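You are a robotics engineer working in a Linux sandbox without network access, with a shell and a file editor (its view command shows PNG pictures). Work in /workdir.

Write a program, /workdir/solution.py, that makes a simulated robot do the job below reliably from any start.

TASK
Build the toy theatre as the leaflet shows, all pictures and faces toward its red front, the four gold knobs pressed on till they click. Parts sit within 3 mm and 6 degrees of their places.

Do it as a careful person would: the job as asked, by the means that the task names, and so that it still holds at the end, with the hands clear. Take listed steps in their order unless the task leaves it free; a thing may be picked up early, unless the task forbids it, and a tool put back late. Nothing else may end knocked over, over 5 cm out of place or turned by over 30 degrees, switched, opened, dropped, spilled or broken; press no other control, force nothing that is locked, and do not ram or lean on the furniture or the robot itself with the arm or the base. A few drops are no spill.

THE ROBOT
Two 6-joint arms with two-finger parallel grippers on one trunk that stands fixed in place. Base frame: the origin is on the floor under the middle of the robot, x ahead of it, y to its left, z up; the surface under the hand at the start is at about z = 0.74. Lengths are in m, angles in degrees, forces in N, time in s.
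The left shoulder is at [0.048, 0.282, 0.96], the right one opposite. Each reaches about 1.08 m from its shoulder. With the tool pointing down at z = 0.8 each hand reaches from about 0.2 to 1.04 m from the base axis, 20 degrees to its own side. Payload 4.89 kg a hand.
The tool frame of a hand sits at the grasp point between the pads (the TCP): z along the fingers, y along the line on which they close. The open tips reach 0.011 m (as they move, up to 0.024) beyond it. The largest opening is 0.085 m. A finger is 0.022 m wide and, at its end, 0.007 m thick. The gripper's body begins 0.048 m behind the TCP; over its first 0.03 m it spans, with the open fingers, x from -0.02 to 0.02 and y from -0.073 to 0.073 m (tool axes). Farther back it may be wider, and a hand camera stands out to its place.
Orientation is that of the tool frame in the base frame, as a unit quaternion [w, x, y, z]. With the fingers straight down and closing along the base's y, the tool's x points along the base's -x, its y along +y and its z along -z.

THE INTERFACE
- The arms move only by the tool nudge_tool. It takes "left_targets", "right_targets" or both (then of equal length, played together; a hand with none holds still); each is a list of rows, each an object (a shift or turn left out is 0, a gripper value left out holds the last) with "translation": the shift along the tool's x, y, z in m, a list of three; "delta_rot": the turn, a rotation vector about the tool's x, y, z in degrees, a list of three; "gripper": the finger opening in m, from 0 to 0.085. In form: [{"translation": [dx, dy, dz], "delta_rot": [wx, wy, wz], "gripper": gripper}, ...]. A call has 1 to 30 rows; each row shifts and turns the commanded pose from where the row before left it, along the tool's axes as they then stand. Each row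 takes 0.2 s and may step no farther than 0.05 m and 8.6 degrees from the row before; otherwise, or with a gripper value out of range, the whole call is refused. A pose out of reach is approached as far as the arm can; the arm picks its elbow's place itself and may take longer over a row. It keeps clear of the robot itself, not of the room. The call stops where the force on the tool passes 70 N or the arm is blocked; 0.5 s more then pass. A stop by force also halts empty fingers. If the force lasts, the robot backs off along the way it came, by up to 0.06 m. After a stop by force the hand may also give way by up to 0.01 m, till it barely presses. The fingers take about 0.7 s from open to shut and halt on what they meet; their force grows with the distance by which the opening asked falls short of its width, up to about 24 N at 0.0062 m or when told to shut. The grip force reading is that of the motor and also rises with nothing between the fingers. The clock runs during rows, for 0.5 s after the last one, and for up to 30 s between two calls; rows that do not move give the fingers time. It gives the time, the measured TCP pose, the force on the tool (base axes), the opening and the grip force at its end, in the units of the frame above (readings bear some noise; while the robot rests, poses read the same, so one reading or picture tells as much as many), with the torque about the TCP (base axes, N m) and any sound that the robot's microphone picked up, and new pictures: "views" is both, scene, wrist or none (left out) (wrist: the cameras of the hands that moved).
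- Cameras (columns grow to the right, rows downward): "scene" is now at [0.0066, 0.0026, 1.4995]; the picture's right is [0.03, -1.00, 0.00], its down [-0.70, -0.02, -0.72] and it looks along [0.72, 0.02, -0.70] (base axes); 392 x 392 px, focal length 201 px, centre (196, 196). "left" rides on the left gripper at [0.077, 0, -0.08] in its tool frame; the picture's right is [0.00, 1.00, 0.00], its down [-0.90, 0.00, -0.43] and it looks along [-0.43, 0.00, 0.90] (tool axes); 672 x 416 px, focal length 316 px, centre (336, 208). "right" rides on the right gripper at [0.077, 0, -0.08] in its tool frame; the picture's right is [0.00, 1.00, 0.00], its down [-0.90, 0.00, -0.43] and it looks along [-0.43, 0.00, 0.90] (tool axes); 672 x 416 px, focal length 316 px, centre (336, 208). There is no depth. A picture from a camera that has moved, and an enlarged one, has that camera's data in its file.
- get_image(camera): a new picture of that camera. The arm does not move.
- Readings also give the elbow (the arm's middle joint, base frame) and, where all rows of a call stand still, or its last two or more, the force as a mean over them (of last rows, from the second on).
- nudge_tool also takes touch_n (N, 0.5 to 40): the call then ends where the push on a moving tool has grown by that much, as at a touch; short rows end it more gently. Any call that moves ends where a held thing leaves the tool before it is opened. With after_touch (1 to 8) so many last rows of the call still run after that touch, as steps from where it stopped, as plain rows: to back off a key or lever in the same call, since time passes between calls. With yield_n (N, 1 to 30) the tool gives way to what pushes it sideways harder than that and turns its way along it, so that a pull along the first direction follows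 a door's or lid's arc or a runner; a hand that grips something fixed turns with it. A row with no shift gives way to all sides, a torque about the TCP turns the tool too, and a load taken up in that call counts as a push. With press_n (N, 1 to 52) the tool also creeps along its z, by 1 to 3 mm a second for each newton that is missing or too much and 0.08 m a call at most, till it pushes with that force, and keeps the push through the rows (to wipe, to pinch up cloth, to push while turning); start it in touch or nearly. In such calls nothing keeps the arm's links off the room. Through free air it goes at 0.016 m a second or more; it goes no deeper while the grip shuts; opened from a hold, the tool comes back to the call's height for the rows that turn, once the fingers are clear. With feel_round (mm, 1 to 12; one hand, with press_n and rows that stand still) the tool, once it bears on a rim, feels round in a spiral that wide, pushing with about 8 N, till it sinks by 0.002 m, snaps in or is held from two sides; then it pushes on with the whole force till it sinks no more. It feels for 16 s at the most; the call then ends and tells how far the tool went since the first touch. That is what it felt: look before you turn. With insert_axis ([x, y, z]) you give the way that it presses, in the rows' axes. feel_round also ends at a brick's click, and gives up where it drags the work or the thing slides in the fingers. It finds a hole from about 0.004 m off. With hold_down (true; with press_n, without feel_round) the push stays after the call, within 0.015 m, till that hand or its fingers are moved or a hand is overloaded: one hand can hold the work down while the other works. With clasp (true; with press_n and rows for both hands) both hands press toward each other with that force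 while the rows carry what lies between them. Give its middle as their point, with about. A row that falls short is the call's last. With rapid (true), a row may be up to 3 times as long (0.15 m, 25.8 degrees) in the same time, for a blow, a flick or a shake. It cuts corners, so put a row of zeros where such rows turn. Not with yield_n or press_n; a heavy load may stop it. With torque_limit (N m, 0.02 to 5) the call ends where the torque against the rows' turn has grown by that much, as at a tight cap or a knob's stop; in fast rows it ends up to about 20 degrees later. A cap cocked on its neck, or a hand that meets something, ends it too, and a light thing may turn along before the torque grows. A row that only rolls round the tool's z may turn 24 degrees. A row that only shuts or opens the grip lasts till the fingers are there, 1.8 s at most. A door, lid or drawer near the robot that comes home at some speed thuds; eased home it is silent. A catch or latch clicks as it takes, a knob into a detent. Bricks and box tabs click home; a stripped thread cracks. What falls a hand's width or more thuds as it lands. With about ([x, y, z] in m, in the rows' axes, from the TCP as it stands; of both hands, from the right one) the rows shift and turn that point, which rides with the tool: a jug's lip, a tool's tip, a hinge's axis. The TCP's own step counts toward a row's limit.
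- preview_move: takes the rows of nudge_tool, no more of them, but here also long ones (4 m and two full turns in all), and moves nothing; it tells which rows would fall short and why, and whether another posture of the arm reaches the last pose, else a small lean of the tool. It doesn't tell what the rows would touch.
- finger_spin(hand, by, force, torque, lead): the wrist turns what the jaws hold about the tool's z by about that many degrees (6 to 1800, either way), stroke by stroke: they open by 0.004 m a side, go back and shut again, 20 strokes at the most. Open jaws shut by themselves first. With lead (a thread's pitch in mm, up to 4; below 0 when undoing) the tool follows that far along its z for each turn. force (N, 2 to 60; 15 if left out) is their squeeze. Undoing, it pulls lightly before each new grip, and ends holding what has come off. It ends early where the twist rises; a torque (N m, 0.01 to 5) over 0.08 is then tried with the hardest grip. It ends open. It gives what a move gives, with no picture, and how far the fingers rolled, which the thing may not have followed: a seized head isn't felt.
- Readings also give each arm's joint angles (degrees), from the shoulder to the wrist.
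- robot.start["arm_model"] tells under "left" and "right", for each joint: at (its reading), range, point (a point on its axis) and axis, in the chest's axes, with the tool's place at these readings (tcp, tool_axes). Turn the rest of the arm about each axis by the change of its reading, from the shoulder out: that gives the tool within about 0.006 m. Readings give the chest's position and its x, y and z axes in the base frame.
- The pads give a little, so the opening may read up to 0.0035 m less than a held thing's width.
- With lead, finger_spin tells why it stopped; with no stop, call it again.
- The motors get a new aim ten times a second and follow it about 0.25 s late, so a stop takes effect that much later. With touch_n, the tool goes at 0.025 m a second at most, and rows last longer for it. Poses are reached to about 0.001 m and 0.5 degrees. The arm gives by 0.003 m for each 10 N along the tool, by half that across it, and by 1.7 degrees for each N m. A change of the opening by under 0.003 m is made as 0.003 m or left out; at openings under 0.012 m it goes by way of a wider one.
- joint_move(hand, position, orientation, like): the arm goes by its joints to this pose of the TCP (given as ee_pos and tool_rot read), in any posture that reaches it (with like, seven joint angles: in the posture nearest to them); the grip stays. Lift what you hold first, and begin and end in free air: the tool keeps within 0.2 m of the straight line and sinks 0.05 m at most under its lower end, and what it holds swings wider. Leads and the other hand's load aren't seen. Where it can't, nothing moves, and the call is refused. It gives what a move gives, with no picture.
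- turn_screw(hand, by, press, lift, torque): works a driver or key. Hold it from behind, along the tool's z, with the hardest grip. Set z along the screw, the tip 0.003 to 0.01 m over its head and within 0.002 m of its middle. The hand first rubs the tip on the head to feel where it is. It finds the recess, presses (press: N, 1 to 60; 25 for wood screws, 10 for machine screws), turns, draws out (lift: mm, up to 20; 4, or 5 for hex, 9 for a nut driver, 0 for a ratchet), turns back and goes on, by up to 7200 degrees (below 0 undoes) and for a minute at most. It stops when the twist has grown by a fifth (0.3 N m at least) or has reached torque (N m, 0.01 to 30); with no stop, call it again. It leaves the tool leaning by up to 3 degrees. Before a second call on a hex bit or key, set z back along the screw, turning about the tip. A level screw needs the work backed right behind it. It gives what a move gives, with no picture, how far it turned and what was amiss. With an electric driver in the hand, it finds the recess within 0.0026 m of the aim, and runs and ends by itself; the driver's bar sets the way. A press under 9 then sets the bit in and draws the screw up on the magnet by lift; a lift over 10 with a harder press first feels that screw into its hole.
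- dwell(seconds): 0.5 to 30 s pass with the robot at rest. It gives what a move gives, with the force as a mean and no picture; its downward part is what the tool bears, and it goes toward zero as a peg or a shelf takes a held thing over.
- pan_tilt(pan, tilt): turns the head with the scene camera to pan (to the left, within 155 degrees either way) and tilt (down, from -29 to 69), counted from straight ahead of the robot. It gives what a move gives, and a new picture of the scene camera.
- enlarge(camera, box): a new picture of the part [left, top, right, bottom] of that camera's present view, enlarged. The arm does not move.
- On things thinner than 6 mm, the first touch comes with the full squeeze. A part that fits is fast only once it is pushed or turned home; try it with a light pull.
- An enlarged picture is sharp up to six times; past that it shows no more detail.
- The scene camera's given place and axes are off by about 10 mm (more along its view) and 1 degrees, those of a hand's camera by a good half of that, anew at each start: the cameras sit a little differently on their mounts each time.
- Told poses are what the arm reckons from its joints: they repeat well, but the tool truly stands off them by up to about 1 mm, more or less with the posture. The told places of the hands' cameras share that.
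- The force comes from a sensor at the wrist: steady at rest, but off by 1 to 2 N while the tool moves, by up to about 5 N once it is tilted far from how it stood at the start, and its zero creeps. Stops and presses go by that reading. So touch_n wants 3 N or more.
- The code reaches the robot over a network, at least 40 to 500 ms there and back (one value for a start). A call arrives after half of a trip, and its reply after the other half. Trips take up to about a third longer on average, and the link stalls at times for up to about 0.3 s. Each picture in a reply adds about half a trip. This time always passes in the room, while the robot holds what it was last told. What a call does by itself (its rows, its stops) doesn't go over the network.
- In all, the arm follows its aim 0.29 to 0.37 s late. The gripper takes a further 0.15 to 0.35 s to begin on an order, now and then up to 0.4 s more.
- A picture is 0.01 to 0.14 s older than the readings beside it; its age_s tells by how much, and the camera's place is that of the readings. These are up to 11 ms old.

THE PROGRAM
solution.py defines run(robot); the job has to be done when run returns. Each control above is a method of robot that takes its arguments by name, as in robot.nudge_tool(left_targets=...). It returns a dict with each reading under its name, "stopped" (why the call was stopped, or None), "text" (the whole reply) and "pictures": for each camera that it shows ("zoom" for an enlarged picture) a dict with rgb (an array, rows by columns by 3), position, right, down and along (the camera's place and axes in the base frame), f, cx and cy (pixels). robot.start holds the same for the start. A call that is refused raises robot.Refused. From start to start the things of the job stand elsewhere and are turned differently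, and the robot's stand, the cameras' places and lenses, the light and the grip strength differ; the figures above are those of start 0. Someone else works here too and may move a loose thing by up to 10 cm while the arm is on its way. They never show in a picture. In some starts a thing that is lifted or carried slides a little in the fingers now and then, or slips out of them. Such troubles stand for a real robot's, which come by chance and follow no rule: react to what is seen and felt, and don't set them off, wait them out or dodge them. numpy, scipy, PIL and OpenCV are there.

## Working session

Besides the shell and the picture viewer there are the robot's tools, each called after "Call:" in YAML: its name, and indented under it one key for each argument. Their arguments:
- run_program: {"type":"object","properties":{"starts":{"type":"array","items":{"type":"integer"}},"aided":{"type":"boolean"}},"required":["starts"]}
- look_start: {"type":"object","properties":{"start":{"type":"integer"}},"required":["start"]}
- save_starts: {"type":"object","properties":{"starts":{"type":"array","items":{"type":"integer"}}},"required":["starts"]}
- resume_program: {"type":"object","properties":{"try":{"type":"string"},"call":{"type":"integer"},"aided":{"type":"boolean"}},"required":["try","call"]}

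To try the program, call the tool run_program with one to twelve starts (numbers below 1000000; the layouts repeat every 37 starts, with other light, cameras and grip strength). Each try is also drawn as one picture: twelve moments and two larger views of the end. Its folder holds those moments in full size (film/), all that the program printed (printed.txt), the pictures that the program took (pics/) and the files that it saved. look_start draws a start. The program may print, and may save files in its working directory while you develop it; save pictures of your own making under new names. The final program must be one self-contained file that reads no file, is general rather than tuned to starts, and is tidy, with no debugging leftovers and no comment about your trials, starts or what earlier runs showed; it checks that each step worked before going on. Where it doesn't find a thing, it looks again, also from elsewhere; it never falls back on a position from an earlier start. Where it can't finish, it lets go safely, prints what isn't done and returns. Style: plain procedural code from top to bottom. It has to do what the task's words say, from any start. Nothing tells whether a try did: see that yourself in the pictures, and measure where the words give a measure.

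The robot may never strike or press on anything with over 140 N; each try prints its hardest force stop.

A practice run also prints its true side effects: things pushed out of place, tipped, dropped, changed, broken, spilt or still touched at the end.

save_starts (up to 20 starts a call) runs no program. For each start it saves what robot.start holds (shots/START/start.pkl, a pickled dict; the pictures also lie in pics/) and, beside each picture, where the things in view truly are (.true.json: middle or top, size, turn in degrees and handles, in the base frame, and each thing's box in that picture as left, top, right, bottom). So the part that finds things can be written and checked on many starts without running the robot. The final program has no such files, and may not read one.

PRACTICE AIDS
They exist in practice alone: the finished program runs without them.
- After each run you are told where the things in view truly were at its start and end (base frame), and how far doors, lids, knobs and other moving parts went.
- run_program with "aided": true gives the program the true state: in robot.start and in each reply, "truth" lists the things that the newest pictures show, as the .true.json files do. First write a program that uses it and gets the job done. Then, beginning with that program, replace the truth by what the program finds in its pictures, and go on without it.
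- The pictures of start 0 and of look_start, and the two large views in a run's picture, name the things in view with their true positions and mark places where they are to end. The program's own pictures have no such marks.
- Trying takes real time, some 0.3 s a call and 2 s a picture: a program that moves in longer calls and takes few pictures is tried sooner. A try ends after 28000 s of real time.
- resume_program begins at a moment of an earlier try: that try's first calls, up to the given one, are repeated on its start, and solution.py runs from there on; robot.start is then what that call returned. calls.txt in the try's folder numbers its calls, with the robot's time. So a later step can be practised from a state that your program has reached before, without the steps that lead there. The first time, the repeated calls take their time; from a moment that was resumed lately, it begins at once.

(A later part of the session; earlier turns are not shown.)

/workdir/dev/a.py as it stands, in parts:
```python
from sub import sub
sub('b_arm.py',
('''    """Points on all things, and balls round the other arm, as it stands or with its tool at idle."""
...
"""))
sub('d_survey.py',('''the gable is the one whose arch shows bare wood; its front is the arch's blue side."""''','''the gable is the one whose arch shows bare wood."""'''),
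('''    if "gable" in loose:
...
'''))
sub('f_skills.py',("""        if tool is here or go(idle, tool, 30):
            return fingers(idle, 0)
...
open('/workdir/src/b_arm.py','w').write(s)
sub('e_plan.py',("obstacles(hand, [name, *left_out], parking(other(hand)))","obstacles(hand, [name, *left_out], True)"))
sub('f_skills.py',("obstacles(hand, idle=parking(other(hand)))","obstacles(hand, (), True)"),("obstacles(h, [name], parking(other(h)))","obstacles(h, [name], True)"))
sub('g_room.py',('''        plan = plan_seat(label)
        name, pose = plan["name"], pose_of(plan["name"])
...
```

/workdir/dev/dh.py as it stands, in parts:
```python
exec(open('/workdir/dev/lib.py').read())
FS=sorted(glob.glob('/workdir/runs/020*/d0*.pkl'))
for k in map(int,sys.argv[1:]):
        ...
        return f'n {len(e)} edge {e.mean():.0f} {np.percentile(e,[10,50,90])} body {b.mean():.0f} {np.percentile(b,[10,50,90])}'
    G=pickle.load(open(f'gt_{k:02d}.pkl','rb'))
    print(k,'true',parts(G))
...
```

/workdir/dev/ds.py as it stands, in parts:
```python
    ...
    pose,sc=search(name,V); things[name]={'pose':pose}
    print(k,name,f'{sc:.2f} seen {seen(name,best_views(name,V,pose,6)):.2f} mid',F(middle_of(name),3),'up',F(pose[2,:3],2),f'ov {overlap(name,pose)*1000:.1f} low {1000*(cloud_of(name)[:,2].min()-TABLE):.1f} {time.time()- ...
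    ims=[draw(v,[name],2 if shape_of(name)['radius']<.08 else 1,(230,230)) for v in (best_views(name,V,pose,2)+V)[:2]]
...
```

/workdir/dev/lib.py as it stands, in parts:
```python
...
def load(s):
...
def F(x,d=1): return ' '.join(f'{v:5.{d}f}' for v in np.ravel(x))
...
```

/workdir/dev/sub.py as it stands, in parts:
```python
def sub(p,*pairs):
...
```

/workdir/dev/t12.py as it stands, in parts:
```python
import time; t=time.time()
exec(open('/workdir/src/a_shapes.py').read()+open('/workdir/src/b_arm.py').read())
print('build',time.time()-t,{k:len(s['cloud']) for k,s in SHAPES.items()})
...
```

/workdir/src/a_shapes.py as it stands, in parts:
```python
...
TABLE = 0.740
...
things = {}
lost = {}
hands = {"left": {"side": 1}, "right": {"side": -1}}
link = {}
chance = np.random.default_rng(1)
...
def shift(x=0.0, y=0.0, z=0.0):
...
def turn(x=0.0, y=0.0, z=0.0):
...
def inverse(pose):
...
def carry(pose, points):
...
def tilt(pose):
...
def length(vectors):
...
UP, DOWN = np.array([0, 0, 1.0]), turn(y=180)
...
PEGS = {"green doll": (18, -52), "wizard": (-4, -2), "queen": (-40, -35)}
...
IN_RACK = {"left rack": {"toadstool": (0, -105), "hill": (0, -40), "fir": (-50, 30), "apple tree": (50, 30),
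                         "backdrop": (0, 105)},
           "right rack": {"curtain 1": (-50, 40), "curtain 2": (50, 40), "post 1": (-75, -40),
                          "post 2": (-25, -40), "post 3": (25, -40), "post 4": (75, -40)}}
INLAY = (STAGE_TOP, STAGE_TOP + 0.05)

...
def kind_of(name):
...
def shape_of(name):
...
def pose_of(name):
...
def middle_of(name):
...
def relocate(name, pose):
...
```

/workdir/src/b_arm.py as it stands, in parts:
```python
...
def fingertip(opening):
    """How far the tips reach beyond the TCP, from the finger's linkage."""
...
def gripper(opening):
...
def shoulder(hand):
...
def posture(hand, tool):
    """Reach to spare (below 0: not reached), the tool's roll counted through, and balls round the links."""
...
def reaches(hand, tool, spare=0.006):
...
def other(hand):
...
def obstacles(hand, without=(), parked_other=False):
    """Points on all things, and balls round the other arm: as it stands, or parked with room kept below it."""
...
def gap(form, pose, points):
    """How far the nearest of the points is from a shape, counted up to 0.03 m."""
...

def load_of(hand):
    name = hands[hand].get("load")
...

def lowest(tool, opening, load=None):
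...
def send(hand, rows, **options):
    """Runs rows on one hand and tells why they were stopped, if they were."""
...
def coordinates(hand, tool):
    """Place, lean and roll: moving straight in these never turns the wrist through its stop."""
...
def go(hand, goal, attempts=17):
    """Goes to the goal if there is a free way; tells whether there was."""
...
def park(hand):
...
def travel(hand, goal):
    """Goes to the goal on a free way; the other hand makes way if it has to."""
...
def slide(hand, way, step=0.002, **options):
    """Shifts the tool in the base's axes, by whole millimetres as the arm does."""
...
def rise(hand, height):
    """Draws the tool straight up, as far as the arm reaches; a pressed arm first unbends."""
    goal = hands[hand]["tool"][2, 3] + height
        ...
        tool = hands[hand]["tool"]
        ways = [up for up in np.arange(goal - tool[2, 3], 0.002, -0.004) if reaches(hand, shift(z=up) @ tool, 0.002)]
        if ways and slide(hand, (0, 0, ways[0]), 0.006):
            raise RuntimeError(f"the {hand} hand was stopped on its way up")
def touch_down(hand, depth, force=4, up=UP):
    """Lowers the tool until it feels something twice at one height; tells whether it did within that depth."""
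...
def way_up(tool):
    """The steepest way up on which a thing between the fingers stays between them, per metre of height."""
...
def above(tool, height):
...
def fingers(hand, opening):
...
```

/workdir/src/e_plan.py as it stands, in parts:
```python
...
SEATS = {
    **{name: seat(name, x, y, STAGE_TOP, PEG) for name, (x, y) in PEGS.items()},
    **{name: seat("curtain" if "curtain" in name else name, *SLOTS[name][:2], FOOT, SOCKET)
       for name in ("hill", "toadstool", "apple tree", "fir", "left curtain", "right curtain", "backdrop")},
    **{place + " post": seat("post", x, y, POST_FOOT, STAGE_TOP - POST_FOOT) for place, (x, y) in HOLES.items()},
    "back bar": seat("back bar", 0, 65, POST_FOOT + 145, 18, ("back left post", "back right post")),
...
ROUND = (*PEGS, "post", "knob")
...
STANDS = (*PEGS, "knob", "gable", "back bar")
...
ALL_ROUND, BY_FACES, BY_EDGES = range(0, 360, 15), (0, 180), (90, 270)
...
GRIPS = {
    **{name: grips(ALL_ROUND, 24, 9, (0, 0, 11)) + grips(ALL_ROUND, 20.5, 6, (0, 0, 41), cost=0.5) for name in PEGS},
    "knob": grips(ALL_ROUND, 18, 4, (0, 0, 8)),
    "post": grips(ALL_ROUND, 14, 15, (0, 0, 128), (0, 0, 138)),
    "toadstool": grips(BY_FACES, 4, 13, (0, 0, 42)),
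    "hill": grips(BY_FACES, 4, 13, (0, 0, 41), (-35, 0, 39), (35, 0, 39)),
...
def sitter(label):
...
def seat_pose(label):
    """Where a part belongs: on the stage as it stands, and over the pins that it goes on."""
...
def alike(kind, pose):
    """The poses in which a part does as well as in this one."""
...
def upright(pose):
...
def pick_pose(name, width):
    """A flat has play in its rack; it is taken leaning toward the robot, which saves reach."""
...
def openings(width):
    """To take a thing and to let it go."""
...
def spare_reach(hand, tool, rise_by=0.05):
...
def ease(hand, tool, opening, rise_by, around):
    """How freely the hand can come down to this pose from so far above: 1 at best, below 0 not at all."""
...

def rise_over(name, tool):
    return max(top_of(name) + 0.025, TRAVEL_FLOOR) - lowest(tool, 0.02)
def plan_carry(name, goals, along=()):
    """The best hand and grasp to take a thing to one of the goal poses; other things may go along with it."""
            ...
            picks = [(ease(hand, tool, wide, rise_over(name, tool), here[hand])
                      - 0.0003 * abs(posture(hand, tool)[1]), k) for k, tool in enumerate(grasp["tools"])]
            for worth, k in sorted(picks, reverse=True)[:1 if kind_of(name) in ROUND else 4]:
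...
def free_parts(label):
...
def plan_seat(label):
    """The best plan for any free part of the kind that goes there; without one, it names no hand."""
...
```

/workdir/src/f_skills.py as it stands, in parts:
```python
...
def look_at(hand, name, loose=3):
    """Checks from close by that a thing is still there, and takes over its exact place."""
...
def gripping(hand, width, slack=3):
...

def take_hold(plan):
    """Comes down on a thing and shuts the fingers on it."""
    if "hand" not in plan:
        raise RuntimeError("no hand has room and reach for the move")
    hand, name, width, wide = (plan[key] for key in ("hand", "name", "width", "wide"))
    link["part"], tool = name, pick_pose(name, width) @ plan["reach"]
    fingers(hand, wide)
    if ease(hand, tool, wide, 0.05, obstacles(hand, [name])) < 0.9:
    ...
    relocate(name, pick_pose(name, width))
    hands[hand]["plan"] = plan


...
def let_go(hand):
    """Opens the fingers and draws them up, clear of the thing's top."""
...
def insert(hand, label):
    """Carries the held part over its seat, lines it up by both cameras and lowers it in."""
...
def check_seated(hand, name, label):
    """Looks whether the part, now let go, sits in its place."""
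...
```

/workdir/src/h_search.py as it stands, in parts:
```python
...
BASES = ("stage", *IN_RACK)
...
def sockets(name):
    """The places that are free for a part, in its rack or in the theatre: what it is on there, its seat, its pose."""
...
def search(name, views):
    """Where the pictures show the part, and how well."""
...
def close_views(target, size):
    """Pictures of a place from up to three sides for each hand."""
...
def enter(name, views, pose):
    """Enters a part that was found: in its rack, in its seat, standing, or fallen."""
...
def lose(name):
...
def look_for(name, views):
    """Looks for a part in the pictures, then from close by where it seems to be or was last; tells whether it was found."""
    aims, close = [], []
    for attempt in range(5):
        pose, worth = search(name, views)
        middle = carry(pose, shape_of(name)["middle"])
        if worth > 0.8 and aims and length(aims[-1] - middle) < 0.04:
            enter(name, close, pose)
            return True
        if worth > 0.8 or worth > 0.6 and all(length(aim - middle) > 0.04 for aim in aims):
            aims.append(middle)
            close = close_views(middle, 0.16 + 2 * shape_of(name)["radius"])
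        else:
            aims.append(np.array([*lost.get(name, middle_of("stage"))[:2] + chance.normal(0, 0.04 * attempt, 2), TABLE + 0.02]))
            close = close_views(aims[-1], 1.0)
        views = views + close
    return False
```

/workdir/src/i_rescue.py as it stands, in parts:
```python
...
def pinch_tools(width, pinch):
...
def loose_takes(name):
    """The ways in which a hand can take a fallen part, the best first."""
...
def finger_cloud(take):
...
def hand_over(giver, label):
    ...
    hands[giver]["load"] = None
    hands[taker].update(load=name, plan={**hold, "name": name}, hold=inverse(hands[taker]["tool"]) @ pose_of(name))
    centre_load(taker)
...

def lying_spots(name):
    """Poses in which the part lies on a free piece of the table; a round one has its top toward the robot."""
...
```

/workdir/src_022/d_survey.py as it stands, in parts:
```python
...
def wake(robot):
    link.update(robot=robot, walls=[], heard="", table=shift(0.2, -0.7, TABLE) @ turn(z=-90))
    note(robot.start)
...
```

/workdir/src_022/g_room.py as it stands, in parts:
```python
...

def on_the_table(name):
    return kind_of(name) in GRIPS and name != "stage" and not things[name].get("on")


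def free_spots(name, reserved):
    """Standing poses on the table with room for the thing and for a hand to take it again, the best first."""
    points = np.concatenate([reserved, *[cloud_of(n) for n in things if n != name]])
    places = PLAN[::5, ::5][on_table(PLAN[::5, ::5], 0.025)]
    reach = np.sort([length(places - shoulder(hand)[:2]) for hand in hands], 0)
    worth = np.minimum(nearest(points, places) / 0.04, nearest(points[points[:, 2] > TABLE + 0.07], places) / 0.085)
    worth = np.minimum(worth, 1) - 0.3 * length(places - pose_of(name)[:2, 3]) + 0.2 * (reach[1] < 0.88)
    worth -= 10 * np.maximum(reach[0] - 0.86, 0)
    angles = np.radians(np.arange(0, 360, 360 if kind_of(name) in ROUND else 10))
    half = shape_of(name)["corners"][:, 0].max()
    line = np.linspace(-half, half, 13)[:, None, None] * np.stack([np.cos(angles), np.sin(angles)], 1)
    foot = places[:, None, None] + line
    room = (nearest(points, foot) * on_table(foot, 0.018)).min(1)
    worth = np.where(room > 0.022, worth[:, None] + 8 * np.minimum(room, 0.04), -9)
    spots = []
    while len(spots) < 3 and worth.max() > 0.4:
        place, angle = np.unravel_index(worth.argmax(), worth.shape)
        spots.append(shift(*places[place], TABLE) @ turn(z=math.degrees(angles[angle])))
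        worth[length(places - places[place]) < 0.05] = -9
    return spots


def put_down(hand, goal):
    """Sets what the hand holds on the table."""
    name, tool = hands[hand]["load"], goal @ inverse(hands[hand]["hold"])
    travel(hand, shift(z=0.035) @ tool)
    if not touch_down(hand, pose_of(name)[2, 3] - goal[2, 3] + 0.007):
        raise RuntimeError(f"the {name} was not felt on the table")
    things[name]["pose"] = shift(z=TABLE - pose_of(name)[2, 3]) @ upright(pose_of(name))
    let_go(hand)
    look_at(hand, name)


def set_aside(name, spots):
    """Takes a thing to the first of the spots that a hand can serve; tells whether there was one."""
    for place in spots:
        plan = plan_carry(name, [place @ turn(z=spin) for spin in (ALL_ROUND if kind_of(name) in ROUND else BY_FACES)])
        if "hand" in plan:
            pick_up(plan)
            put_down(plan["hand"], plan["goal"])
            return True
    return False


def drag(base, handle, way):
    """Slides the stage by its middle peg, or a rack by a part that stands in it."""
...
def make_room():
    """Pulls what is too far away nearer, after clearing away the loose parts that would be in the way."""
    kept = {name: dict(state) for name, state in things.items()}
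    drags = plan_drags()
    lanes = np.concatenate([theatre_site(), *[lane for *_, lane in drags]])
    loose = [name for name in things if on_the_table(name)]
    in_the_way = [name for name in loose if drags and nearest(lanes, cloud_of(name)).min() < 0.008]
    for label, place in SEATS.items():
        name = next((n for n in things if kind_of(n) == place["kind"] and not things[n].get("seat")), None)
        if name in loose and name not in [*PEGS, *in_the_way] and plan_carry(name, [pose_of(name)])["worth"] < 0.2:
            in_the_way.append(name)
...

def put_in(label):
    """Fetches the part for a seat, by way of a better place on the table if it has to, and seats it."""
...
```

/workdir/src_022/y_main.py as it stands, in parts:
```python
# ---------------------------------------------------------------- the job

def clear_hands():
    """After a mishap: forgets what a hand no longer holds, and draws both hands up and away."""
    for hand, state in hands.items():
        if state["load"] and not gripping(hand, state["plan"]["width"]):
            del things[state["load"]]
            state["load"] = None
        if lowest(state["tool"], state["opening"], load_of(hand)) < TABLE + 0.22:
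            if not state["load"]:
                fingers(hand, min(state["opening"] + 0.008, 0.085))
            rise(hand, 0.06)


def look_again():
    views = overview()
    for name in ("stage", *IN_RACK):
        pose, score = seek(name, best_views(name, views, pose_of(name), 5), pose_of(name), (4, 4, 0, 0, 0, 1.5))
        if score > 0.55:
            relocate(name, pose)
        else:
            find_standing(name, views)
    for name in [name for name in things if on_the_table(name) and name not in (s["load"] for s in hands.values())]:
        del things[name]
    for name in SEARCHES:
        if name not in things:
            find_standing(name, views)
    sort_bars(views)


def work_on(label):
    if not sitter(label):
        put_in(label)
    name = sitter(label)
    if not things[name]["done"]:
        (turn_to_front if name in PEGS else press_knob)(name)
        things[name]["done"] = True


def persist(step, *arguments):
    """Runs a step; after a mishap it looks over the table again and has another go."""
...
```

```bash
cd /workdir/dev; python3 - <<'E'
from sub import sub
p='/workdir/src/g_room.py'; s=open(p).read()
a=s.index('def on_the_table'); b=s.index('def drag(')
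s=s[:a]+'''def on_the_table(name):
    return name in PARTS and not things[name].get("on")


def free_spots(name, reserved, rest=np.eye(4), count=3):
    """Poses on the table, resting so, with room for the thing and for a hand to take it again, the best first."""
    rest = max((turn(z=a) @ rest for a in range(0, 180, 15)), key=lambda r: -round(np.ptp(cloud_of(name, r)[:, 1]), 3))
    low, high = cloud_of(name, rest).min(0), cloud_of(name, rest).max(0)
    rest, (half, wide, _) = shift(*-(low + high)[:2] / 2, -low[2]) @ rest, (high - low) / 2
    points = np.concatenate([reserved, *[cloud_of(n) for n in things if n != name]])
    places = PLAN[::5, ::5][on_table(PLAN[::5, ::5], 0.025)]
    reach = np.sort([length(places - shoulder(hand)[:2]) for hand in hands], 0)
    worth = np.minimum(nearest(points, places) / 0.04, nearest(points[points[:, 2] > TABLE + 0.07], places) / 0.085)
    worth = np.minimum(worth, 1) - 0.3 * length(places - pose_of(name)[:2, 3]) + 0.2 * (reach[1] < 0.88)
    worth -= 10 * np.maximum(reach[0] - 0.86, 0)
    turns = [turn(z=angle) for angle in range(0, 360, 360 if kind_of(name) in ROUND and tilt(rest) < 1 else 10)]
    foot = places[:, None, None] + np.linspace(-half, half, 13)[:, None, None] * np.array(turns)[:, :2, 0]
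    room = (nearest(points, foot) * on_table(foot, wide + 0.007)).min(1) - wide
    top_away = (turns @ rest)[:, 0, 2]
    worth = np.where(room > 0.011, worth[:, None] + 8 * np.minimum(room, 0.03) - 0.15 * top_away, -9)
    spots = []
    while len(spots) < count and worth.max() > 0.3:
        place, angle = np.unravel_index(worth.argmax(), worth.shape)
        spots.append(shift(*places[place], TABLE) @ turns[angle] @ rest)
        worth[length(places - places[place]) < 0.05] = -9
    return spots


def turned(name, pose):
    """The standing poses that take up the same room as this one."""
    return [pose @ turn(z=spin) for spin in (ALL_ROUND if kind_of(name) in ROUND else BY_FACES)]


def put_down(hand, goal):
    """Sets down what the hand holds, and looks how it came to rest."""
    name, tool = hands[hand]["load"], goal @ inverse(hands[hand]["hold"])
    travel(hand, shift(z=0.035) @ tool)
    if not touch_down(hand, pose_of(name)[2, 3] - goal[2, 3] + 0.007):
        raise RuntimeError(f"the {name} was not felt on the table")
    relocate(name, shift(z=goal[2, 3] - pose_of(name)[2, 3]) @ pose_of(name))
    let_go(hand)
    if kind_of(name) in STANDS and tilt(goal) < 1 and tilt(hands[hand]["plan"]["start"]) < 1:
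        relocate(name, upright(pose_of(name)))
        look_at(hand, name)
    else:
        lose(name)
        look_for(name, [])


def set_aside(name, spots):
    """Takes a standing thing to the first of the spots that a hand can serve; tells whether there was one."""
    for place in spots:
        plan = plan_carry(name, turned(name, place))
        if "hand" in plan:
            pick_up(plan)
            put_down(plan["hand"], plan["goal"])
            return True
    return False


'''+s[b:]
a=s.index('def put_in(')
s=s[:a].rstrip()+'\n'
s=s.replace('''        if name in loose and name not in [*PEGS, *in_the_way] and plan_carry(name, [pose_of(name)])["worth"] < 0.2:''',
'''        if name in loose and name not in [*PEGS, *in_the_way] and plan_carry(name, [pose_of(name)])["worth"] < 0.2:''')
s=s.replace('''    kept = {name: dict(state) for name, state in things.items()}
    drags = plan_drags()
''','''    if holder():
        put_back(holder())
    for name in [name for name in things if things[name].get("fallen")]:
        stand_up(name)
    kept = {name: dict(state) for name, state in things.items()}
    drags = plan_drags()
''')
s=s.replace('''    loose = [name for name in things if on_the_table(name)]
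''','''    loose = [name for name in things if on_the_table(name) and not things[name].get("fallen")]
''')
open(p,'w').write(s)

p='/workdir/src/i_rescue.py'; s=open(p).read()
a=s.index('def lying_spots')
s=s[:a]+'''def plan_standing(name, takes):
    spots = free_spots(name, theatre_site(), count=5) if kind_of(name) in STANDS else []
    return best_move(takes, [pose for spot in spots for pose in turned(name, spot)])


def plan_lying(name, takes):
    """A plan to lay the part flat on a free piece of the table, else to put it there as it lies now."""
    kind = kind_of(name)
    flat_ways = [turn(y=side * 90) if kind in ROUND else turn(x=side * (78 if kind == "gable" else 90)) for side in (1, -1)]
    for rests in (flat_ways, [shift(*-pose_of(name)[:3, 3]) @ pose_of(name)]):
        plan = best_move(takes, [spot for rest in rests for spot in free_spots(name, theatre_site(), rest, 6)])
        if "hand" in plan:
            break
    return plan


def move(plan):
    """Carries out a plan to put a part elsewhere, if there is one; tells whether there was."""
    if "hand" in plan:
        pick_up(plan)
        put_down(plan["hand"], plan["goal"])
    return "hand" in plan


def stand_up(name):
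    return kind_of(name) in STANDS and move(plan_standing(name, loose_takes(name)))


def put_back(hand):
    """Sets down a part that cannot be seated as it is held: in its rack if it has one, else on the table."""
    name = hands[hand]["load"]
    takes = [{**hands[hand]["plan"], "hold": hands[hand]["hold"], "worth": 1}]
    plan = best_move(takes, [pose for _, label, slot in sockets(name) for pose in alike(kind_of(name), slot)
                             if not label and takes[0]["firm"]])
    for planner in (plan_standing, plan_lying):
        plan = plan if "hand" in plan else planner(name, takes)
    if "hand" not in plan:
        raise RuntimeError(f"no place to put the {name} down")
    put_down(hand, plan["goal"])


def take_up(name, label):
    """Takes a fallen part to seat it or to pass it on; if neither will do, it is put in a better place."""
    takes = loose_takes(name)
    direct = best_move([take for take in takes if take["firm"]], alike(kind_of(name), seat_pose(label)))
    if direct["worth"] > 0.2 and name not in PEGS:
        return pick_up(direct)
    if move(plan_standing(name, takes)):
        return None
    holds = {hand: seat_holds(other(hand), label) if kind_of(name) != "knob" else [] for hand in hands}
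    for take in [take for take in takes if holds[take["hand"]]][:40]:
        if next(handovers(take, holds[take["hand"]]), None):
            return pick_up({**take, "firm": False})
    if "hand" in direct:
        return pick_up(direct)
    if not move(plan_lying(name, takes)):
        raise RuntimeError(f"no hand can get at the {name} where it lies")
'''
open(p,'w').write(s)
sub('g_room.py',('''    for place in spots:
        plan = plan_carry(name, turned(name, place))
        if "hand" in plan:
            pick_up(plan)
            put_down(plan["hand"], plan["goal"])
            return True
    return False
''','''    return any(move(plan_carry(name, turned(name, place))) for place in spots)
'''))
sub('h_search.py',('''        pose, worth = search(name, views)
        middle = carry(pose, shape_of(name)["middle"])
        if worth > 0.8 and aims and length(aims[-1] - middle) < 0.04:
            enter(name, close, pose)
            return True
        if worth > 0.8 or worth > 0.6 and all(length(aim - middle) > 0.04 for aim in aims):
            aims.append(middle)
            close = close_views(middle, 0.16 + 2 * shape_of(name)["radius"])
        else:
            aims.append(np.array([*lost.get(name, middle_of("stage"))[:2] + chance.normal(0, 0.04 * attempt, 2), TABLE + 0.02]))
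            close = close_views(aims[-1], 1.0)
        views = views + close
    return False
''','''        pose, worth = search(name, views + close) if views + close else (np.eye(4), 0)
        middle = carry(pose, shape_of(name)["middle"])
        if worth > 0.8 and close and length(aims[-1] - middle) < 0.04:
            return enter(name, close, pose)
        if worth > 0.8 or worth > 0.6 and all(length(aim - middle) > 0.04 for aim in aims):
            aims.append(middle)
            close = close_views(middle, 0.16 + 2 * shape_of(name)["radius"])
        else:
            last = lost.get(name, middle_of("stage"))[:2] + chance.normal(0, 0.04 * attempt, 2)
            views, close = views + close_views(np.array([*last, TABLE + 0.02]), 1.0), []
    return None
'''),
('''"""Looks for a part in the pictures, then from close by where it seems to be or was last; tells whether it was found."""''',
 '''"""Looks for a part in the pictures, then from close by where it seems to be or was last, and enters it."""'''),
("for attempt in range(5):\n        pose, worth","for attempt in range(6):\n        pose, worth"))
sub('a_shapes.py',('INLAY = (','''PARTS = ["gable", "back bar", *IN_RACK["left rack"], *IN_RACK["right rack"], *PEGS, "knob 1", "knob 2", "knob 3", "knob 4"]
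INLAY = ('''))
sub('d_survey.py',('link.update(robot=robot, walls=[], heard="", table','link.update(robot=robot, walls=[], heard="", part=None, tried=[], table'))
sub('e_plan.py',('''def rise_over(''','''def tried(hand, tool):
    """What it counts against a grasp that much the same one has been used before."""
    return 0.3 * sum(earlier == hand and np.abs(pose - tool)[:3, :3].max() < 0.15 and length((pose - tool)[:3, 3]) < 0.012
                     for earlier, pose in link["tried"])


def rise_over('''),
("                      - 0.0003 * abs(posture(hand, tool)[1]), k) for k","                      - 0.0003 * abs(posture(hand, tool)[1]) - tried(hand, tool), k) for k"))
sub('f_skills.py',('''    link["part"], tool = name, pick_pose(name, width) @ plan["reach"]
''','''    tool = pick_pose(name, width) @ plan["reach"]
    link.update(part=name, tried=[*link["tried"], (hand, tool)])
'''),
('''    hands[hand]["plan"] = plan
''','''    hands[hand]["plan"] = {**plan, "start": pose_of(name)}
'''),
('''    take_hold(plan)
    hand, name = plan["hand"], plan["name"]
''','''    take_hold(plan)
    hand, name, plan = plan["hand"], plan["name"], hands[plan["hand"]]["plan"]
'''))
sub('i_rescue.py',('plan={**hold, "name": name}, hold=','plan={**hands[giver]["plan"], **hold}, hold='))
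sub('b_arm.py',('''def load_of(hand):''','''def holder():
    return next((hand for hand in hands if hands[hand]["load"]), None)


def load_of(hand):'''),
('''    """Draws the tool straight up, as far as the arm reaches; a pressed arm first unbends."""''','''    """Draws the tool up, as far as the arm reaches; a pressed arm first unbends."""'''),
('''if reaches(hand, shift(z=up) @ tool, 0.002)]
        if ways and slide(hand, (0, 0, ways[0]), 0.006):''','''if reaches(hand, above(tool, up), 0.002)]
        if ways and slide(hand, way_up(tool) * ways[0], 0.006):'''))
open('/workdir/src/y_main.py','w').write('''# ---------------------------------------------------------------- the job

def fetch(label):
    """Takes up the part for a seat; one that stands badly is first set in a better place."""
    fallen = [name for name in free_parts(label) if things[name].get("fallen")]
    if fallen:
        return take_up(fallen[0], label)
    if label == "gable":
        find_stars()
    plan = plan_seat(label)
    name, pose = plan["name"], pose_of(plan["name"])
    if on_the_table(name) and (plan["worth"] < 0.25 or plan["width"] != GRIPS[kind_of(name)][0]["width"]):
        spots = []
        for things[name]["pose"] in free_spots(name, theatre_site()):
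            if plan_carry(name, alike(kind_of(name), seat_pose(label)))["worth"] > plan["worth"] + 0.25:
                spots.append(pose_of(name))
        things[name]["pose"] = pose
        if set_aside(name, spots):
            plan = plan_seat(label)
    return pick_up(plan) if "hand" in plan else take_up(name, label)


def work_on(label):
    """Brings a part into its seat and finishes it there."""
    for _ in range(8):
        hand, name = holder(), sitter(label)
        if name and things[name]["done"]:
            return
        if name:
            link["part"] = name
            (turn_to_front if name in PEGS else press_knob)(name)
            things[name]["done"] = True
        elif not hand:
            fetch(label)
        elif hands[hand]["plan"].get("mishaps", 0) > 1:
            put_back(hand)
        elif not hands[hand]["plan"]["firm"]:
            hand_over(hand, label)
        else:
            name = hands[hand]["load"]
            insert(hand, label)
            let_go(hand)
            check_seated(hand, name, label)
    raise RuntimeError(f"the {label} gets no nearer to its seat")


def clear_hands():
    """After a mishap: finds out what the hands still hold, and draws them up and away."""
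    for hand, state in hands.items():
        send(hand, [{}] * 3)
        if state["load"] and gripping(hand, state["plan"]["width"]):
            state["plan"]["mishaps"] = state["plan"].get("mishaps", 0) + 1
        else:
            state["load"] = None
        if lowest(state["tool"], state["opening"], load_of(hand)) < TABLE + 0.22:
            if not state["load"]:
                fingers(hand, min(state["opening"] + 0.008, 0.085))
            rise(hand, 0.06)
    if link["part"] in PARTS and link["part"] in things and not holder():
        lose(link["part"])


def still_there(name, views):
    pose = pose_of(name)
    level = inverse(pose) @ shift(*middle_of(name))
    pose, score = seek(name, best_views(name, views, pose, 5), pose, (3, 3, 0, 0, 0, 1.5), level)
    if score > 0.6:
        relocate(name, pose)
    return score > 0.6


def look_again():
    """Looks over the table; what is not where it was is searched for."""
    views = overview()
    for name in BASES:
        if name not in things or not still_there(name, views):
            find_standing(name, views)
    for name in [name for name in things if on_the_table(name) and not (holder() and name == link["part"])]:
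        if not still_there(name, views):
            lose(name)
    for name in [name for name in PARTS if name not in things]:
        look_for(name, views)


def persist(step, *arguments):
    """Runs a step; after a mishap it looks over the table again and has another go. Tells whether it worked."""
    for attempt in range(7):
        try:
            if attempt:
                clear_hands()
            if attempt or any(name not in things for name in PARTS):
                look_again()
            link["part"] = hands[holder()]["load"] if holder() else None
            step(*arguments)
            return True
        except Exception as mishap:
            print("Mishap:", mishap)
    return False


def withdraw():
    if holder():
        put_back(holder())
    for hand in hands:
        park(hand)


def run(robot):
    wake(robot)
    survey()
    persist(make_room)
    left_to_do = list(SEATS)
    while left_to_do and persist(work_on, left_to_do[0]):
        left_to_do.pop(0)
    withdraw()
    print("Not done: " + ", ".join(left_to_do) if left_to_do else "The theatre is built.")
''')
E
cat > rs.py <<'E'
"""rs.py k... : enter + plan the rescue on drop dumps"""
exec(open('/workdir/dev/lib.py').read())
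FS=sorted(glob.glob('/workdir/runs/020*/d0*.pkl'))
def pick_up(p): print('   PICK',p['hand'],f"w {p['width']} tilt {tilt(pose_of(p['name'])@p['reach']@DOWN):.0f} worth {p['worth']:.2f} firm {p['firm']} shallow {p['shallow']}",'at',F(carry(p['reach'],np.array([0,0,.017]))*1000,0), 'goal lean %.0f'%tilt(p['goal']@inverse(p['hold'])@DOWN) if 'goal' in p else '')
def put_down(h,g): print('   PUT',F(g[:3,3],3),f'tilt {tilt(g):.0f}')
_h=handovers
def handovers(t,H):
    for hold,pose in _h(t,H):
        print('   PASS',f"w {hold['width']} lean {tilt(hold['hold']@DOWN):.0f} room {1000*room_beside(finger_cloud(t),hold):.0f}",*[F(coordinates(p['hand'],pose@inverse(p['hold'])),2) for p in (t,hold)],sep=' | '); yield hold,pose
for k in map(int,sys.argv[1:]):
    S=state(FS[k]); V=S['views']; name=S['name']; link['tried']=[]; t=time.time()
    f=f'gt_{k:02d}.pkl'
    if k in(20,21) or not os.path.exists(f): pickle.dump(search(name,V)[0],open(f,'wb'))
    enter(name,V[6:],pickle.load(open(f,'rb'))); t1=time.time()
    print(k,name,{a:b for a,b in things[name].items() if a!='pose'},'mid',F(middle_of(name),3),'up',F(pose_of(name)[2,:3],2),f'low {1000*(cloud_of(name)[:,2].min()-TABLE):.1f}',flush=True)
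    label=next(l for l in SEATS if SEATS[l]['kind']==kind_of(name) and not sitter(l))
    if things[name].get('fallen'):
        try: take_up(name,label)
        except RuntimeError as e: print('   !!',e)
    print(f'   {time.time()-t1:.0f}s',flush=True)
E
(python3 rs.py 0 1 3 4 5 6 7 8 9 10 > /tmp/a.txt 2>&1 &  python3 rs.py 11 13 14 15 16 17 18 19 20 21 > /tmp/b.txt 2>&1; wait); cat /tmp/a.txt /tmp/b.txt
```

```text
0 green doll {'fallen': False} mid 0.795 -0.058 0.792 up -0.00  0.00  1.00 low 26.0
   0s
1 apple tree {'fallen': True} mid 0.888 0.070 0.768 up -0.00 -1.00 -0.00 low 26.0
   !! no hand can get at the apple tree where it lies
   4s
3 hill {'fallen': True} mid 0.797 0.069 0.756 up -0.01 -0.82 -0.58 low 0.0
   !! no hand can get at the hill where it lies
   6s
4 apple tree {'fallen': True} mid 0.792 0.150 0.777 up  0.87  0.02  0.50 low 0.0
   PASS | w 4 lean 18 room 13 |  0.48 -0.13  1.07 -26.90 19.33 43.12 |  0.45 -0.16  1.11 28.83 -35.64 47.46
   PICK left w 4 tilt 1 worth 0.96 firm False shallow False at     0     0    35 
   6s
5 curtain 1 {'fallen': True} mid 0.693 -0.161 0.742 up -0.00  1.00 -0.00 low 0.0
   PASS | w 4 lean 0 room 30 |  0.57  0.08  1.05 36.98 21.01 -49.26 |  0.53  0.13  1.09 -34.52 -34.00 -145.48
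   PICK right w 40 tilt 0 worth 0.38 firm False shallow True at    -0     5    55 
   1s
6 wizard {'fallen': False} mid 0.730 -0.195 0.798 up -0.00  0.00  1.00 low 26.0
   0s
7 queen {'fallen': False} mid 0.960 -0.089 0.768 up  0.00  0.00  1.00 low 0.0
   0s
8 apple tree {'fallen': True} mid 0.781 -0.085 0.777 up -0.14  0.98 -0.15 low 26.0
   !! no hand can get at the apple tree where it lies
   5s
9 queen {'fallen': True} mid 0.856 0.083 0.751 up  1.00  0.00 -0.07 low -0.0
   PASS | w 24 lean 0 room 5 |  0.59  0.03  1.02 -30.10 15.18 -115.96 |  0.58  0.02  1.02 54.11 -26.21 153.65
   PICK left w 24 tilt 0 worth 0.96 firm False shallow False at     0     0    14 
   7s
10 apple tree {'fallen': True} mid 0.855 0.025 0.761 up -0.26  0.91  0.31 low 0.0
   PASS | w 4 lean 0 room 29 |  0.51  0.11  1.05 -29.89 -9.55 -76.01 |  0.53  0.04  1.10 38.43 13.61  2.75
   PICK left w 26 tilt 0 worth 0.66 firm False shallow False at     0    -0    12 
   3s
11 backdrop {'fallen': True} mid 0.896 -0.006 0.778 up -0.38  0.93  0.00 low 0.0
   PASS | w 4 lean 0 room 30 |  0.44 -0.07  1.12 44.77 -26.73 49.02 |  0.50  0.01  1.08 -36.22 34.76 56.60
   PICK right w 4 tilt 39 worth -0.55 firm False shallow False at   -81    -0    70 
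   2s
13 wizard {'fallen': True} mid 0.401 -0.403 0.752 up  1.00  0.00  0.01 low 0.0
   PASS | w 24 lean 0 room 5 |  0.43  0.01  1.09 35.67 -20.96 65.19 |  0.44  0.03  1.09 -33.78 13.04 -27.42
   PICK right w 24 tilt 12 worth 0.94 firm False shallow False at     0     0     9 
   7s
14 toadstool {'fallen': True} mid 0.464 0.257 0.773 up  0.95 -0.00  0.30 low 17.0
   PICK left w 4 tilt 36 worth 0.56 firm True shallow False at     0    -0    26 goal lean 36
   5s
15 apple tree {'fallen': True} mid 0.529 0.071 0.788 up -0.82  0.55  0.15 low 26.0
   PASS | w 4 lean 0 room 30 |  0.47  0.05  1.09 28.45 -20.06 52.22 |  0.51  0.10  1.11 -44.53 35.15 53.49
   PICK right w 4 tilt 22 worth 0.67 firm False shallow False at     0    -0    35 
   6s
16 post 1 {'fallen': True} mid 0.501 -0.138 0.822 up  0.00  0.00  1.00 low -0.0
   PICK left w 14 tilt 0 worth 0.72 firm True shallow False at     0    -0   105 goal lean 0
   2s
17 green doll {'fallen': True} mid 0.444 -0.141 0.752 up  1.00  0.00 -0.03 low -0.0
   PICK right w 20.5 tilt 36 worth -0.11 firm True shallow False at     0     0    41 goal lean 56
   PUT 0.335 -0.295 0.740 tilt 0
   6s
18 queen {'fallen': True} mid 0.708 -0.245 0.751 up  1.00 -0.00 -0.06 low -0.0
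   PASS | w 24 lean 0 room 5 |  0.49  0.14  1.09 45.86 29.09 -50.82 |  0.47  0.16  1.09 -29.18 -27.20 -145.62
   PICK right w 24 tilt 0 worth 0.96 firm False shallow False at     0     0    14 
   7s
19 curtain 2 {'fallen': True} mid 0.519 0.012 0.786 up  1.00  0.00 -0.00 low 26.0
   PASS | w 4 lean 0 room 6 |  0.44  0.00  1.08 41.51 -31.29 62.21 |  0.47  0.04  1.09 -45.87 21.72 55.29
   PICK right w 4 tilt 12 worth 0.36 firm False shallow False at     7     0    85 
   3s
20 back bar {'fallen': False} mid 0.616 -0.150 0.745 up  0.00  0.00  1.00 low 0.0
   0s
21 gable {'fallen': False} mid 0.350 0.015 0.766 up  0.00  0.00  1.00 low 0.0
   0s
```

```bash
cd /workdir/dev; cat > rd.py <<'E'
exec(open('/workdir/dev/lib.py').read())
from collections import Counter
FS=sorted(glob.glob('/workdir/runs/020*/d0*.pkl'))
def why(hand,tool,o,around,name):
    if spare_reach(hand,tool,.05)<.005: return 'reach'
    if lowest(tool,o)<TABLE+.0005: return 'floor'
    w=[(gap(gripper(o),tool,(lambda c:c[c[:,2]>lowest(tool,o)-.001])(cloud_of(n))),n) for n in things if n!=name]
    g,n=min(w); return f'{n}' if g<.002 else 'other'
for k in map(int,sys.argv[1:]):
    S=state(FS[k]); V=S['views']; name=S['name']; link['tried']=[]
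    enter(name,V[6:],pickle.load(open(f'gt_{k:02d}.pkl','rb')))
    pose=pose_of(name); around={h:obstacles(h,[name],True) for h in hands}; print(k,name)
    for width,pinch0 in PINCHES[kind_of(name)]:
        pinch,wide=pose@pinch0,max(width+12,26)/1000; C=Counter()
        for tool,off,frame in pinch_tools(width,pinch):
            contacts = carry(inverse(tool) @ pinch, np.outer((-1, 1), (0, width / 2000, 0)))
            bite = min(fingertip(width / 1000) - contacts[:, 2].max(), 0.009 - np.abs(contacts[:, 0]).max())
            aligned = frame @ turn(x=-off * (width < 12)) @ inverse(frame) @ pose
            if bite<.0003: C['bite']+=1
            elif gap(gripper(width / 1000), tool, cloud_of(name, aligned)) < -0.002: C['self shut']+=1
            elif min(gap(gripper(wide), above(tool, up), cloud_of(name)) for up in (0, 0.015, 0.03)) < 0.002: C['self open']+=1
            else:
                for h in hands: C['ok%.0f'%(round(tilt(tool@DOWN)/10)*10) if ease(h,tool,wide,rise_over(name,tool),around[h])>-.5 else why(h,tool,wide,around[h],name)]+=1
        print('  ',width,F(pinch0[:3,3]*1000,0),dict(C))
    if kind_of(name) in STANDS:
        T=loose_takes(name); spots=free_spots(name,theatre_site(),count=5); print([F(s[:2,3],2) for s in spots]); C=Counter()
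        for t in T:
            for g in [p for s in spots for p in turned(name,s)]:
                tool=g@inverse(t['hold'])
                if tool[2,2]<-.53: C['ok' if ease(t['hand'],tool,openings(t['width'])[1],.05,around[t['hand']])>-.5 else why(t['hand'],tool,openings(t['width'])[1],around[t['hand']],name)]+=1
        print(C)
E
python3 rd.py 1 3 8 9 13 18
```

```text
1 apple tree
   4     0     0    12 {'reach': 28, 'bite': 28}
   4     0     0    35 {'self open': 14, 'bite': 28}
   4     0     0    92 {'self open': 10, 'bite': 28, 'self shut': 4}
   4   -15     0    73 {'self open': 8, 'bite': 28, 'reach': 10, 'toadstool': 2}
   4    15     0    73 {'self open': 8, 'bite': 28, 'self shut': 6}
   26     0     0    12 {'reach': 70, 'bite': 28, 'stage': 16, 'hill': 10}
   26     0     0    26 {'reach': 66, 'bite': 28, 'stage': 13, 'hill': 13, 'self open': 2}
   56     0     0    73 {'reach': 62, 'bite': 30, 'hill': 30}
3 hill
   4   -78     0    28 {'reach': 28, 'bite': 160, 'floor': 88, 'self open': 8, 'self shut': 7, 'gable': 2}
   4   -40     0    28 {'reach': 34, 'bite': 160, 'floor': 56, 'self open': 27, 'self shut': 2}
   4     0     0    28 {'reach': 47, 'bite': 160, 'floor': 45, 'self open': 28}
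   4    40     0    28 {'reach': 57, 'bite': 162, 'floor': 31, 'self open': 25, 'self shut': 3}
   4    78     0    28 {'reach': 88, 'bite': 162, 'floor': 24, 'self shut': 7, 'self open': 9}
   4   -45     0    12 {'reach': 79, 'bite': 134, 'queen': 3, 'stage': 87, 'wizard': 21, 'self shut': 2, 'gable': 6}
   4   -45     0    40 {'bite': 204, 'self open': 28, 'self shut': 2}
   4     0     0    12 {'reach': 87, 'bite': 144, 'wizard': 41, 'stage': 40, 'queen': 8, 'floor': 4}
   4     0     0    40 {'bite': 204, 'self open': 30}
   4    45     0    12 {'reach': 97, 'bite': 152, 'stage': 31, 'floor': 7, 'wizard': 25, 'self shut': 2}
   4    45     0    40 {'bite': 206, 'self open': 26, 'self shut': 2}
   50.5   -48     0    25 {'bite': 264, 'stage': 10, 'reach': 2}
   50.5    48     0    25 {'bite': 266, 'reach': 4, 'stage': 4}
   53.5   -25     0    27 {'bite': 270}
   53.5     0     0    27 {'bite': 270}
   53.5    25     0    27 {'bite': 270}
8 apple tree
   4     0     0    12 {'stage': 46, 'reach': 17, 'bite': 2, 'hill': 1}
   4     0     0    35 {'self open': 50, 'bite': 4, 'stage': 3, 'reach': 1}
   4     0     0    92 {'self open': 31, 'bite': 32, 'self shut': 19}
   4   -15     0    73 {'self open': 32, 'bite': 18, 'self shut': 6, 'stage': 6, 'reach': 2}
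   4    15     0    73 {'self open': 23, 'bite': 32, 'self shut': 19}
   26     0     0    12 {'hill': 77, 'reach': 38, 'stage': 2, 'bite': 8, 'left rack': 2, 'toadstool': 1}
   26     0     0    26 {'hill': 81, 'reach': 44, 'stage': 2, 'bite': 8, 'green doll': 1}
   56     0     0    73 {'reach': 64, 'green doll': 121, 'stage': 24, 'hill': 19, 'bite': 14}
9 queen
   24     0     0     9 {'ok0': 2, 'reach': 18, 'bite': 62, 'ok10': 6, 'ok20': 10, 'apple tree': 6, 'ok30': 5, 'ok40': 4, 'left rack': 1, 'stage': 4}
   24     0     0    14 {'ok0': 2, 'reach': 18, 'bite': 62, 'ok10': 5, 'apple tree': 8, 'ok20': 10, 'ok30': 5, 'ok40': 3, 'left rack': 1, 'stage': 4}
   20.5     0     0    41 {'apple tree': 12, 'reach': 16, 'bite': 62, 'ok10': 3, 'other': 2, 'ok20': 9, 'ok30': 4, 'ok40': 4, 'stage': 5, 'ok0': 1}
[' 0.77  0.10', ' 0.68  0.11', ' 0.85  0.10', ' 0.79 -0.23', ' 0.68  0.35']
Counter({'floor': 77, 'reach': 43})
13 wizard
   24     0     0     9 {'other': 18, 'reach': 30, 'bite': 62, 'ok10': 2, 'ok20': 3, 'ok30': 1, 'post 4': 2}
   24     0     0    14 {'other': 18, 'reach': 30, 'bite': 62, 'ok10': 2, 'ok20': 3, 'ok30': 1, 'post 4': 2}
   20.5     0     0    41 {'other': 15, 'reach': 33, 'bite': 62, 'ok10': 2, 'ok20': 1, 'post 4': 5}
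[' 0.37 -0.40', ' 0.32 -0.37', ' 0.40 -0.16', ' 0.38 -0.34', ' 0.65 -0.22']
Counter()
18 queen
   24     0     0     9 {'reach': 17, 'ok0': 2, 'bite': 62, 'ok10': 4, 'other': 6, 'ok20': 10, 'ok30': 2, 'ok40': 2, 'leaflet': 10, 'right rack': 1, 'curtain 2': 2}
   24     0     0    14 {'reach': 17, 'ok0': 2, 'bite': 62, 'ok10': 4, 'other': 6, 'ok20': 10, 'ok30': 2, 'ok40': 2, 'leaflet': 10, 'right rack': 1, 'curtain 2': 2}
   20.5     0     0    41 {'reach': 19, 'ok0': 2, 'bite': 62, 'ok10': 4, 'ok20': 8, 'other': 8, 'ok30': 4, 'ok40': 4, 'right rack': 1, 'leaflet': 4, 'curtain 2': 2}
[' 0.68 -0.19', ' 0.73 -0.14', ' 0.70 -0.10', ' 0.34 -0.29', ' 0.32 -0.22']
Counter()
```

```bash
cd /workdir/runs; for d in 0{14,15,16,17,18,19,20,21,22}_start*; do [ -f $d/log.txt ] && grep -B4 -E "left the tool|slipped out|lost what" $d/log.txt | grep -E "plan|left the|slipped|carry low|stop:" | cut -c1-170 | sed "s/^/$d /"; done | head -70; ls -d 0*_start* | wc -l
```

```text
014_start1 [477 794]  plan knob 4 left lean 24 worth 0.82
014_start1 [487 820]    stop: stopped in row 10 (left hand): the held  ['heard: thud'] [0.736, 0.2078, 0.9578] [-0.4, -1.0, 0.3]
014_start1 [487 820] !! travel stopped in row 10 (left hand): the held thing left the tool; the commanded pose is now the measured one
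017_start13 [290 550 50]  plan curtain 1 right lean 0 worth 0.97
017_start13 [300 575 50]    stop: row 7 (right): the held thing left t [] [0.7952, -0.1803, 0.9452] [0.0, 0.2, -0.2]
017_start13 [300 575 50] !! travel stopped in row 7 (right hand): the held thing left the tool; the commanded pose is now the measured one
018_start13 [210 431 29]  plan back bar right lean 12 worth 0.94
018_start13 [219 453 29]    stop: row 8 (right): the held thing left t ['heard: thud'] [0.6476, -0.3257, 0.964] [-0.1, -1.0, -0.9]
018_start13 [219 453 29] !! travel stopped in row 8 (right hand): the held thing left the tool; the commanded pose is now the measured one
018_start13 [219 453 29] fail stopped in row 8 (right hand): the held thing left the tool; the commanded pose is now the measured one
019_start2 [346 755 79]  plan apple tree left lean 0 worth 0.97
019_start2 [355 777 80]    stop: row 16 (left): the held thing left the tool; [] [0.7841, 0.1088, 0.9207] [0.3, 1.0, 0.1]
021_start18 [56 78 29]  plan gable right lean 0 worth 0.22
021_start18 [67 126 30]    stop: row 4 (right): the held thing left the tool; [] [0.7201, 0.0205, 0.9531] [0.2, 0.0, 0.0]
022_start17 [304 457 43]  plan curtain 1 right lean 12 worth 0.94
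022_start17 [318 481 43]    stop: row 4 (right): the held thing left the tool; [] [0.9057, -0.2307, 1.0181] [-0.4, 0.6, -0.6]
022_start19 [550 1062 83]  plan back bar right lean 12 worth 0.93
022_start19 [562 1094 83]    stop: row 2 (right): the held thing left the tool; [] [0.5428, -0.2672, 0.8003] [0.2, -0.1, -1.2]
022_start5 [648 979 105]  plan gable left lean 0 worth 0.97
022_start5 [662 1006 105]    stop: row 7 (left): the held thing left the tool;  ['heard: thud'] [0.5478, 0.0419, 0.9817] [0.6, 1.6, 0.9]
72
```

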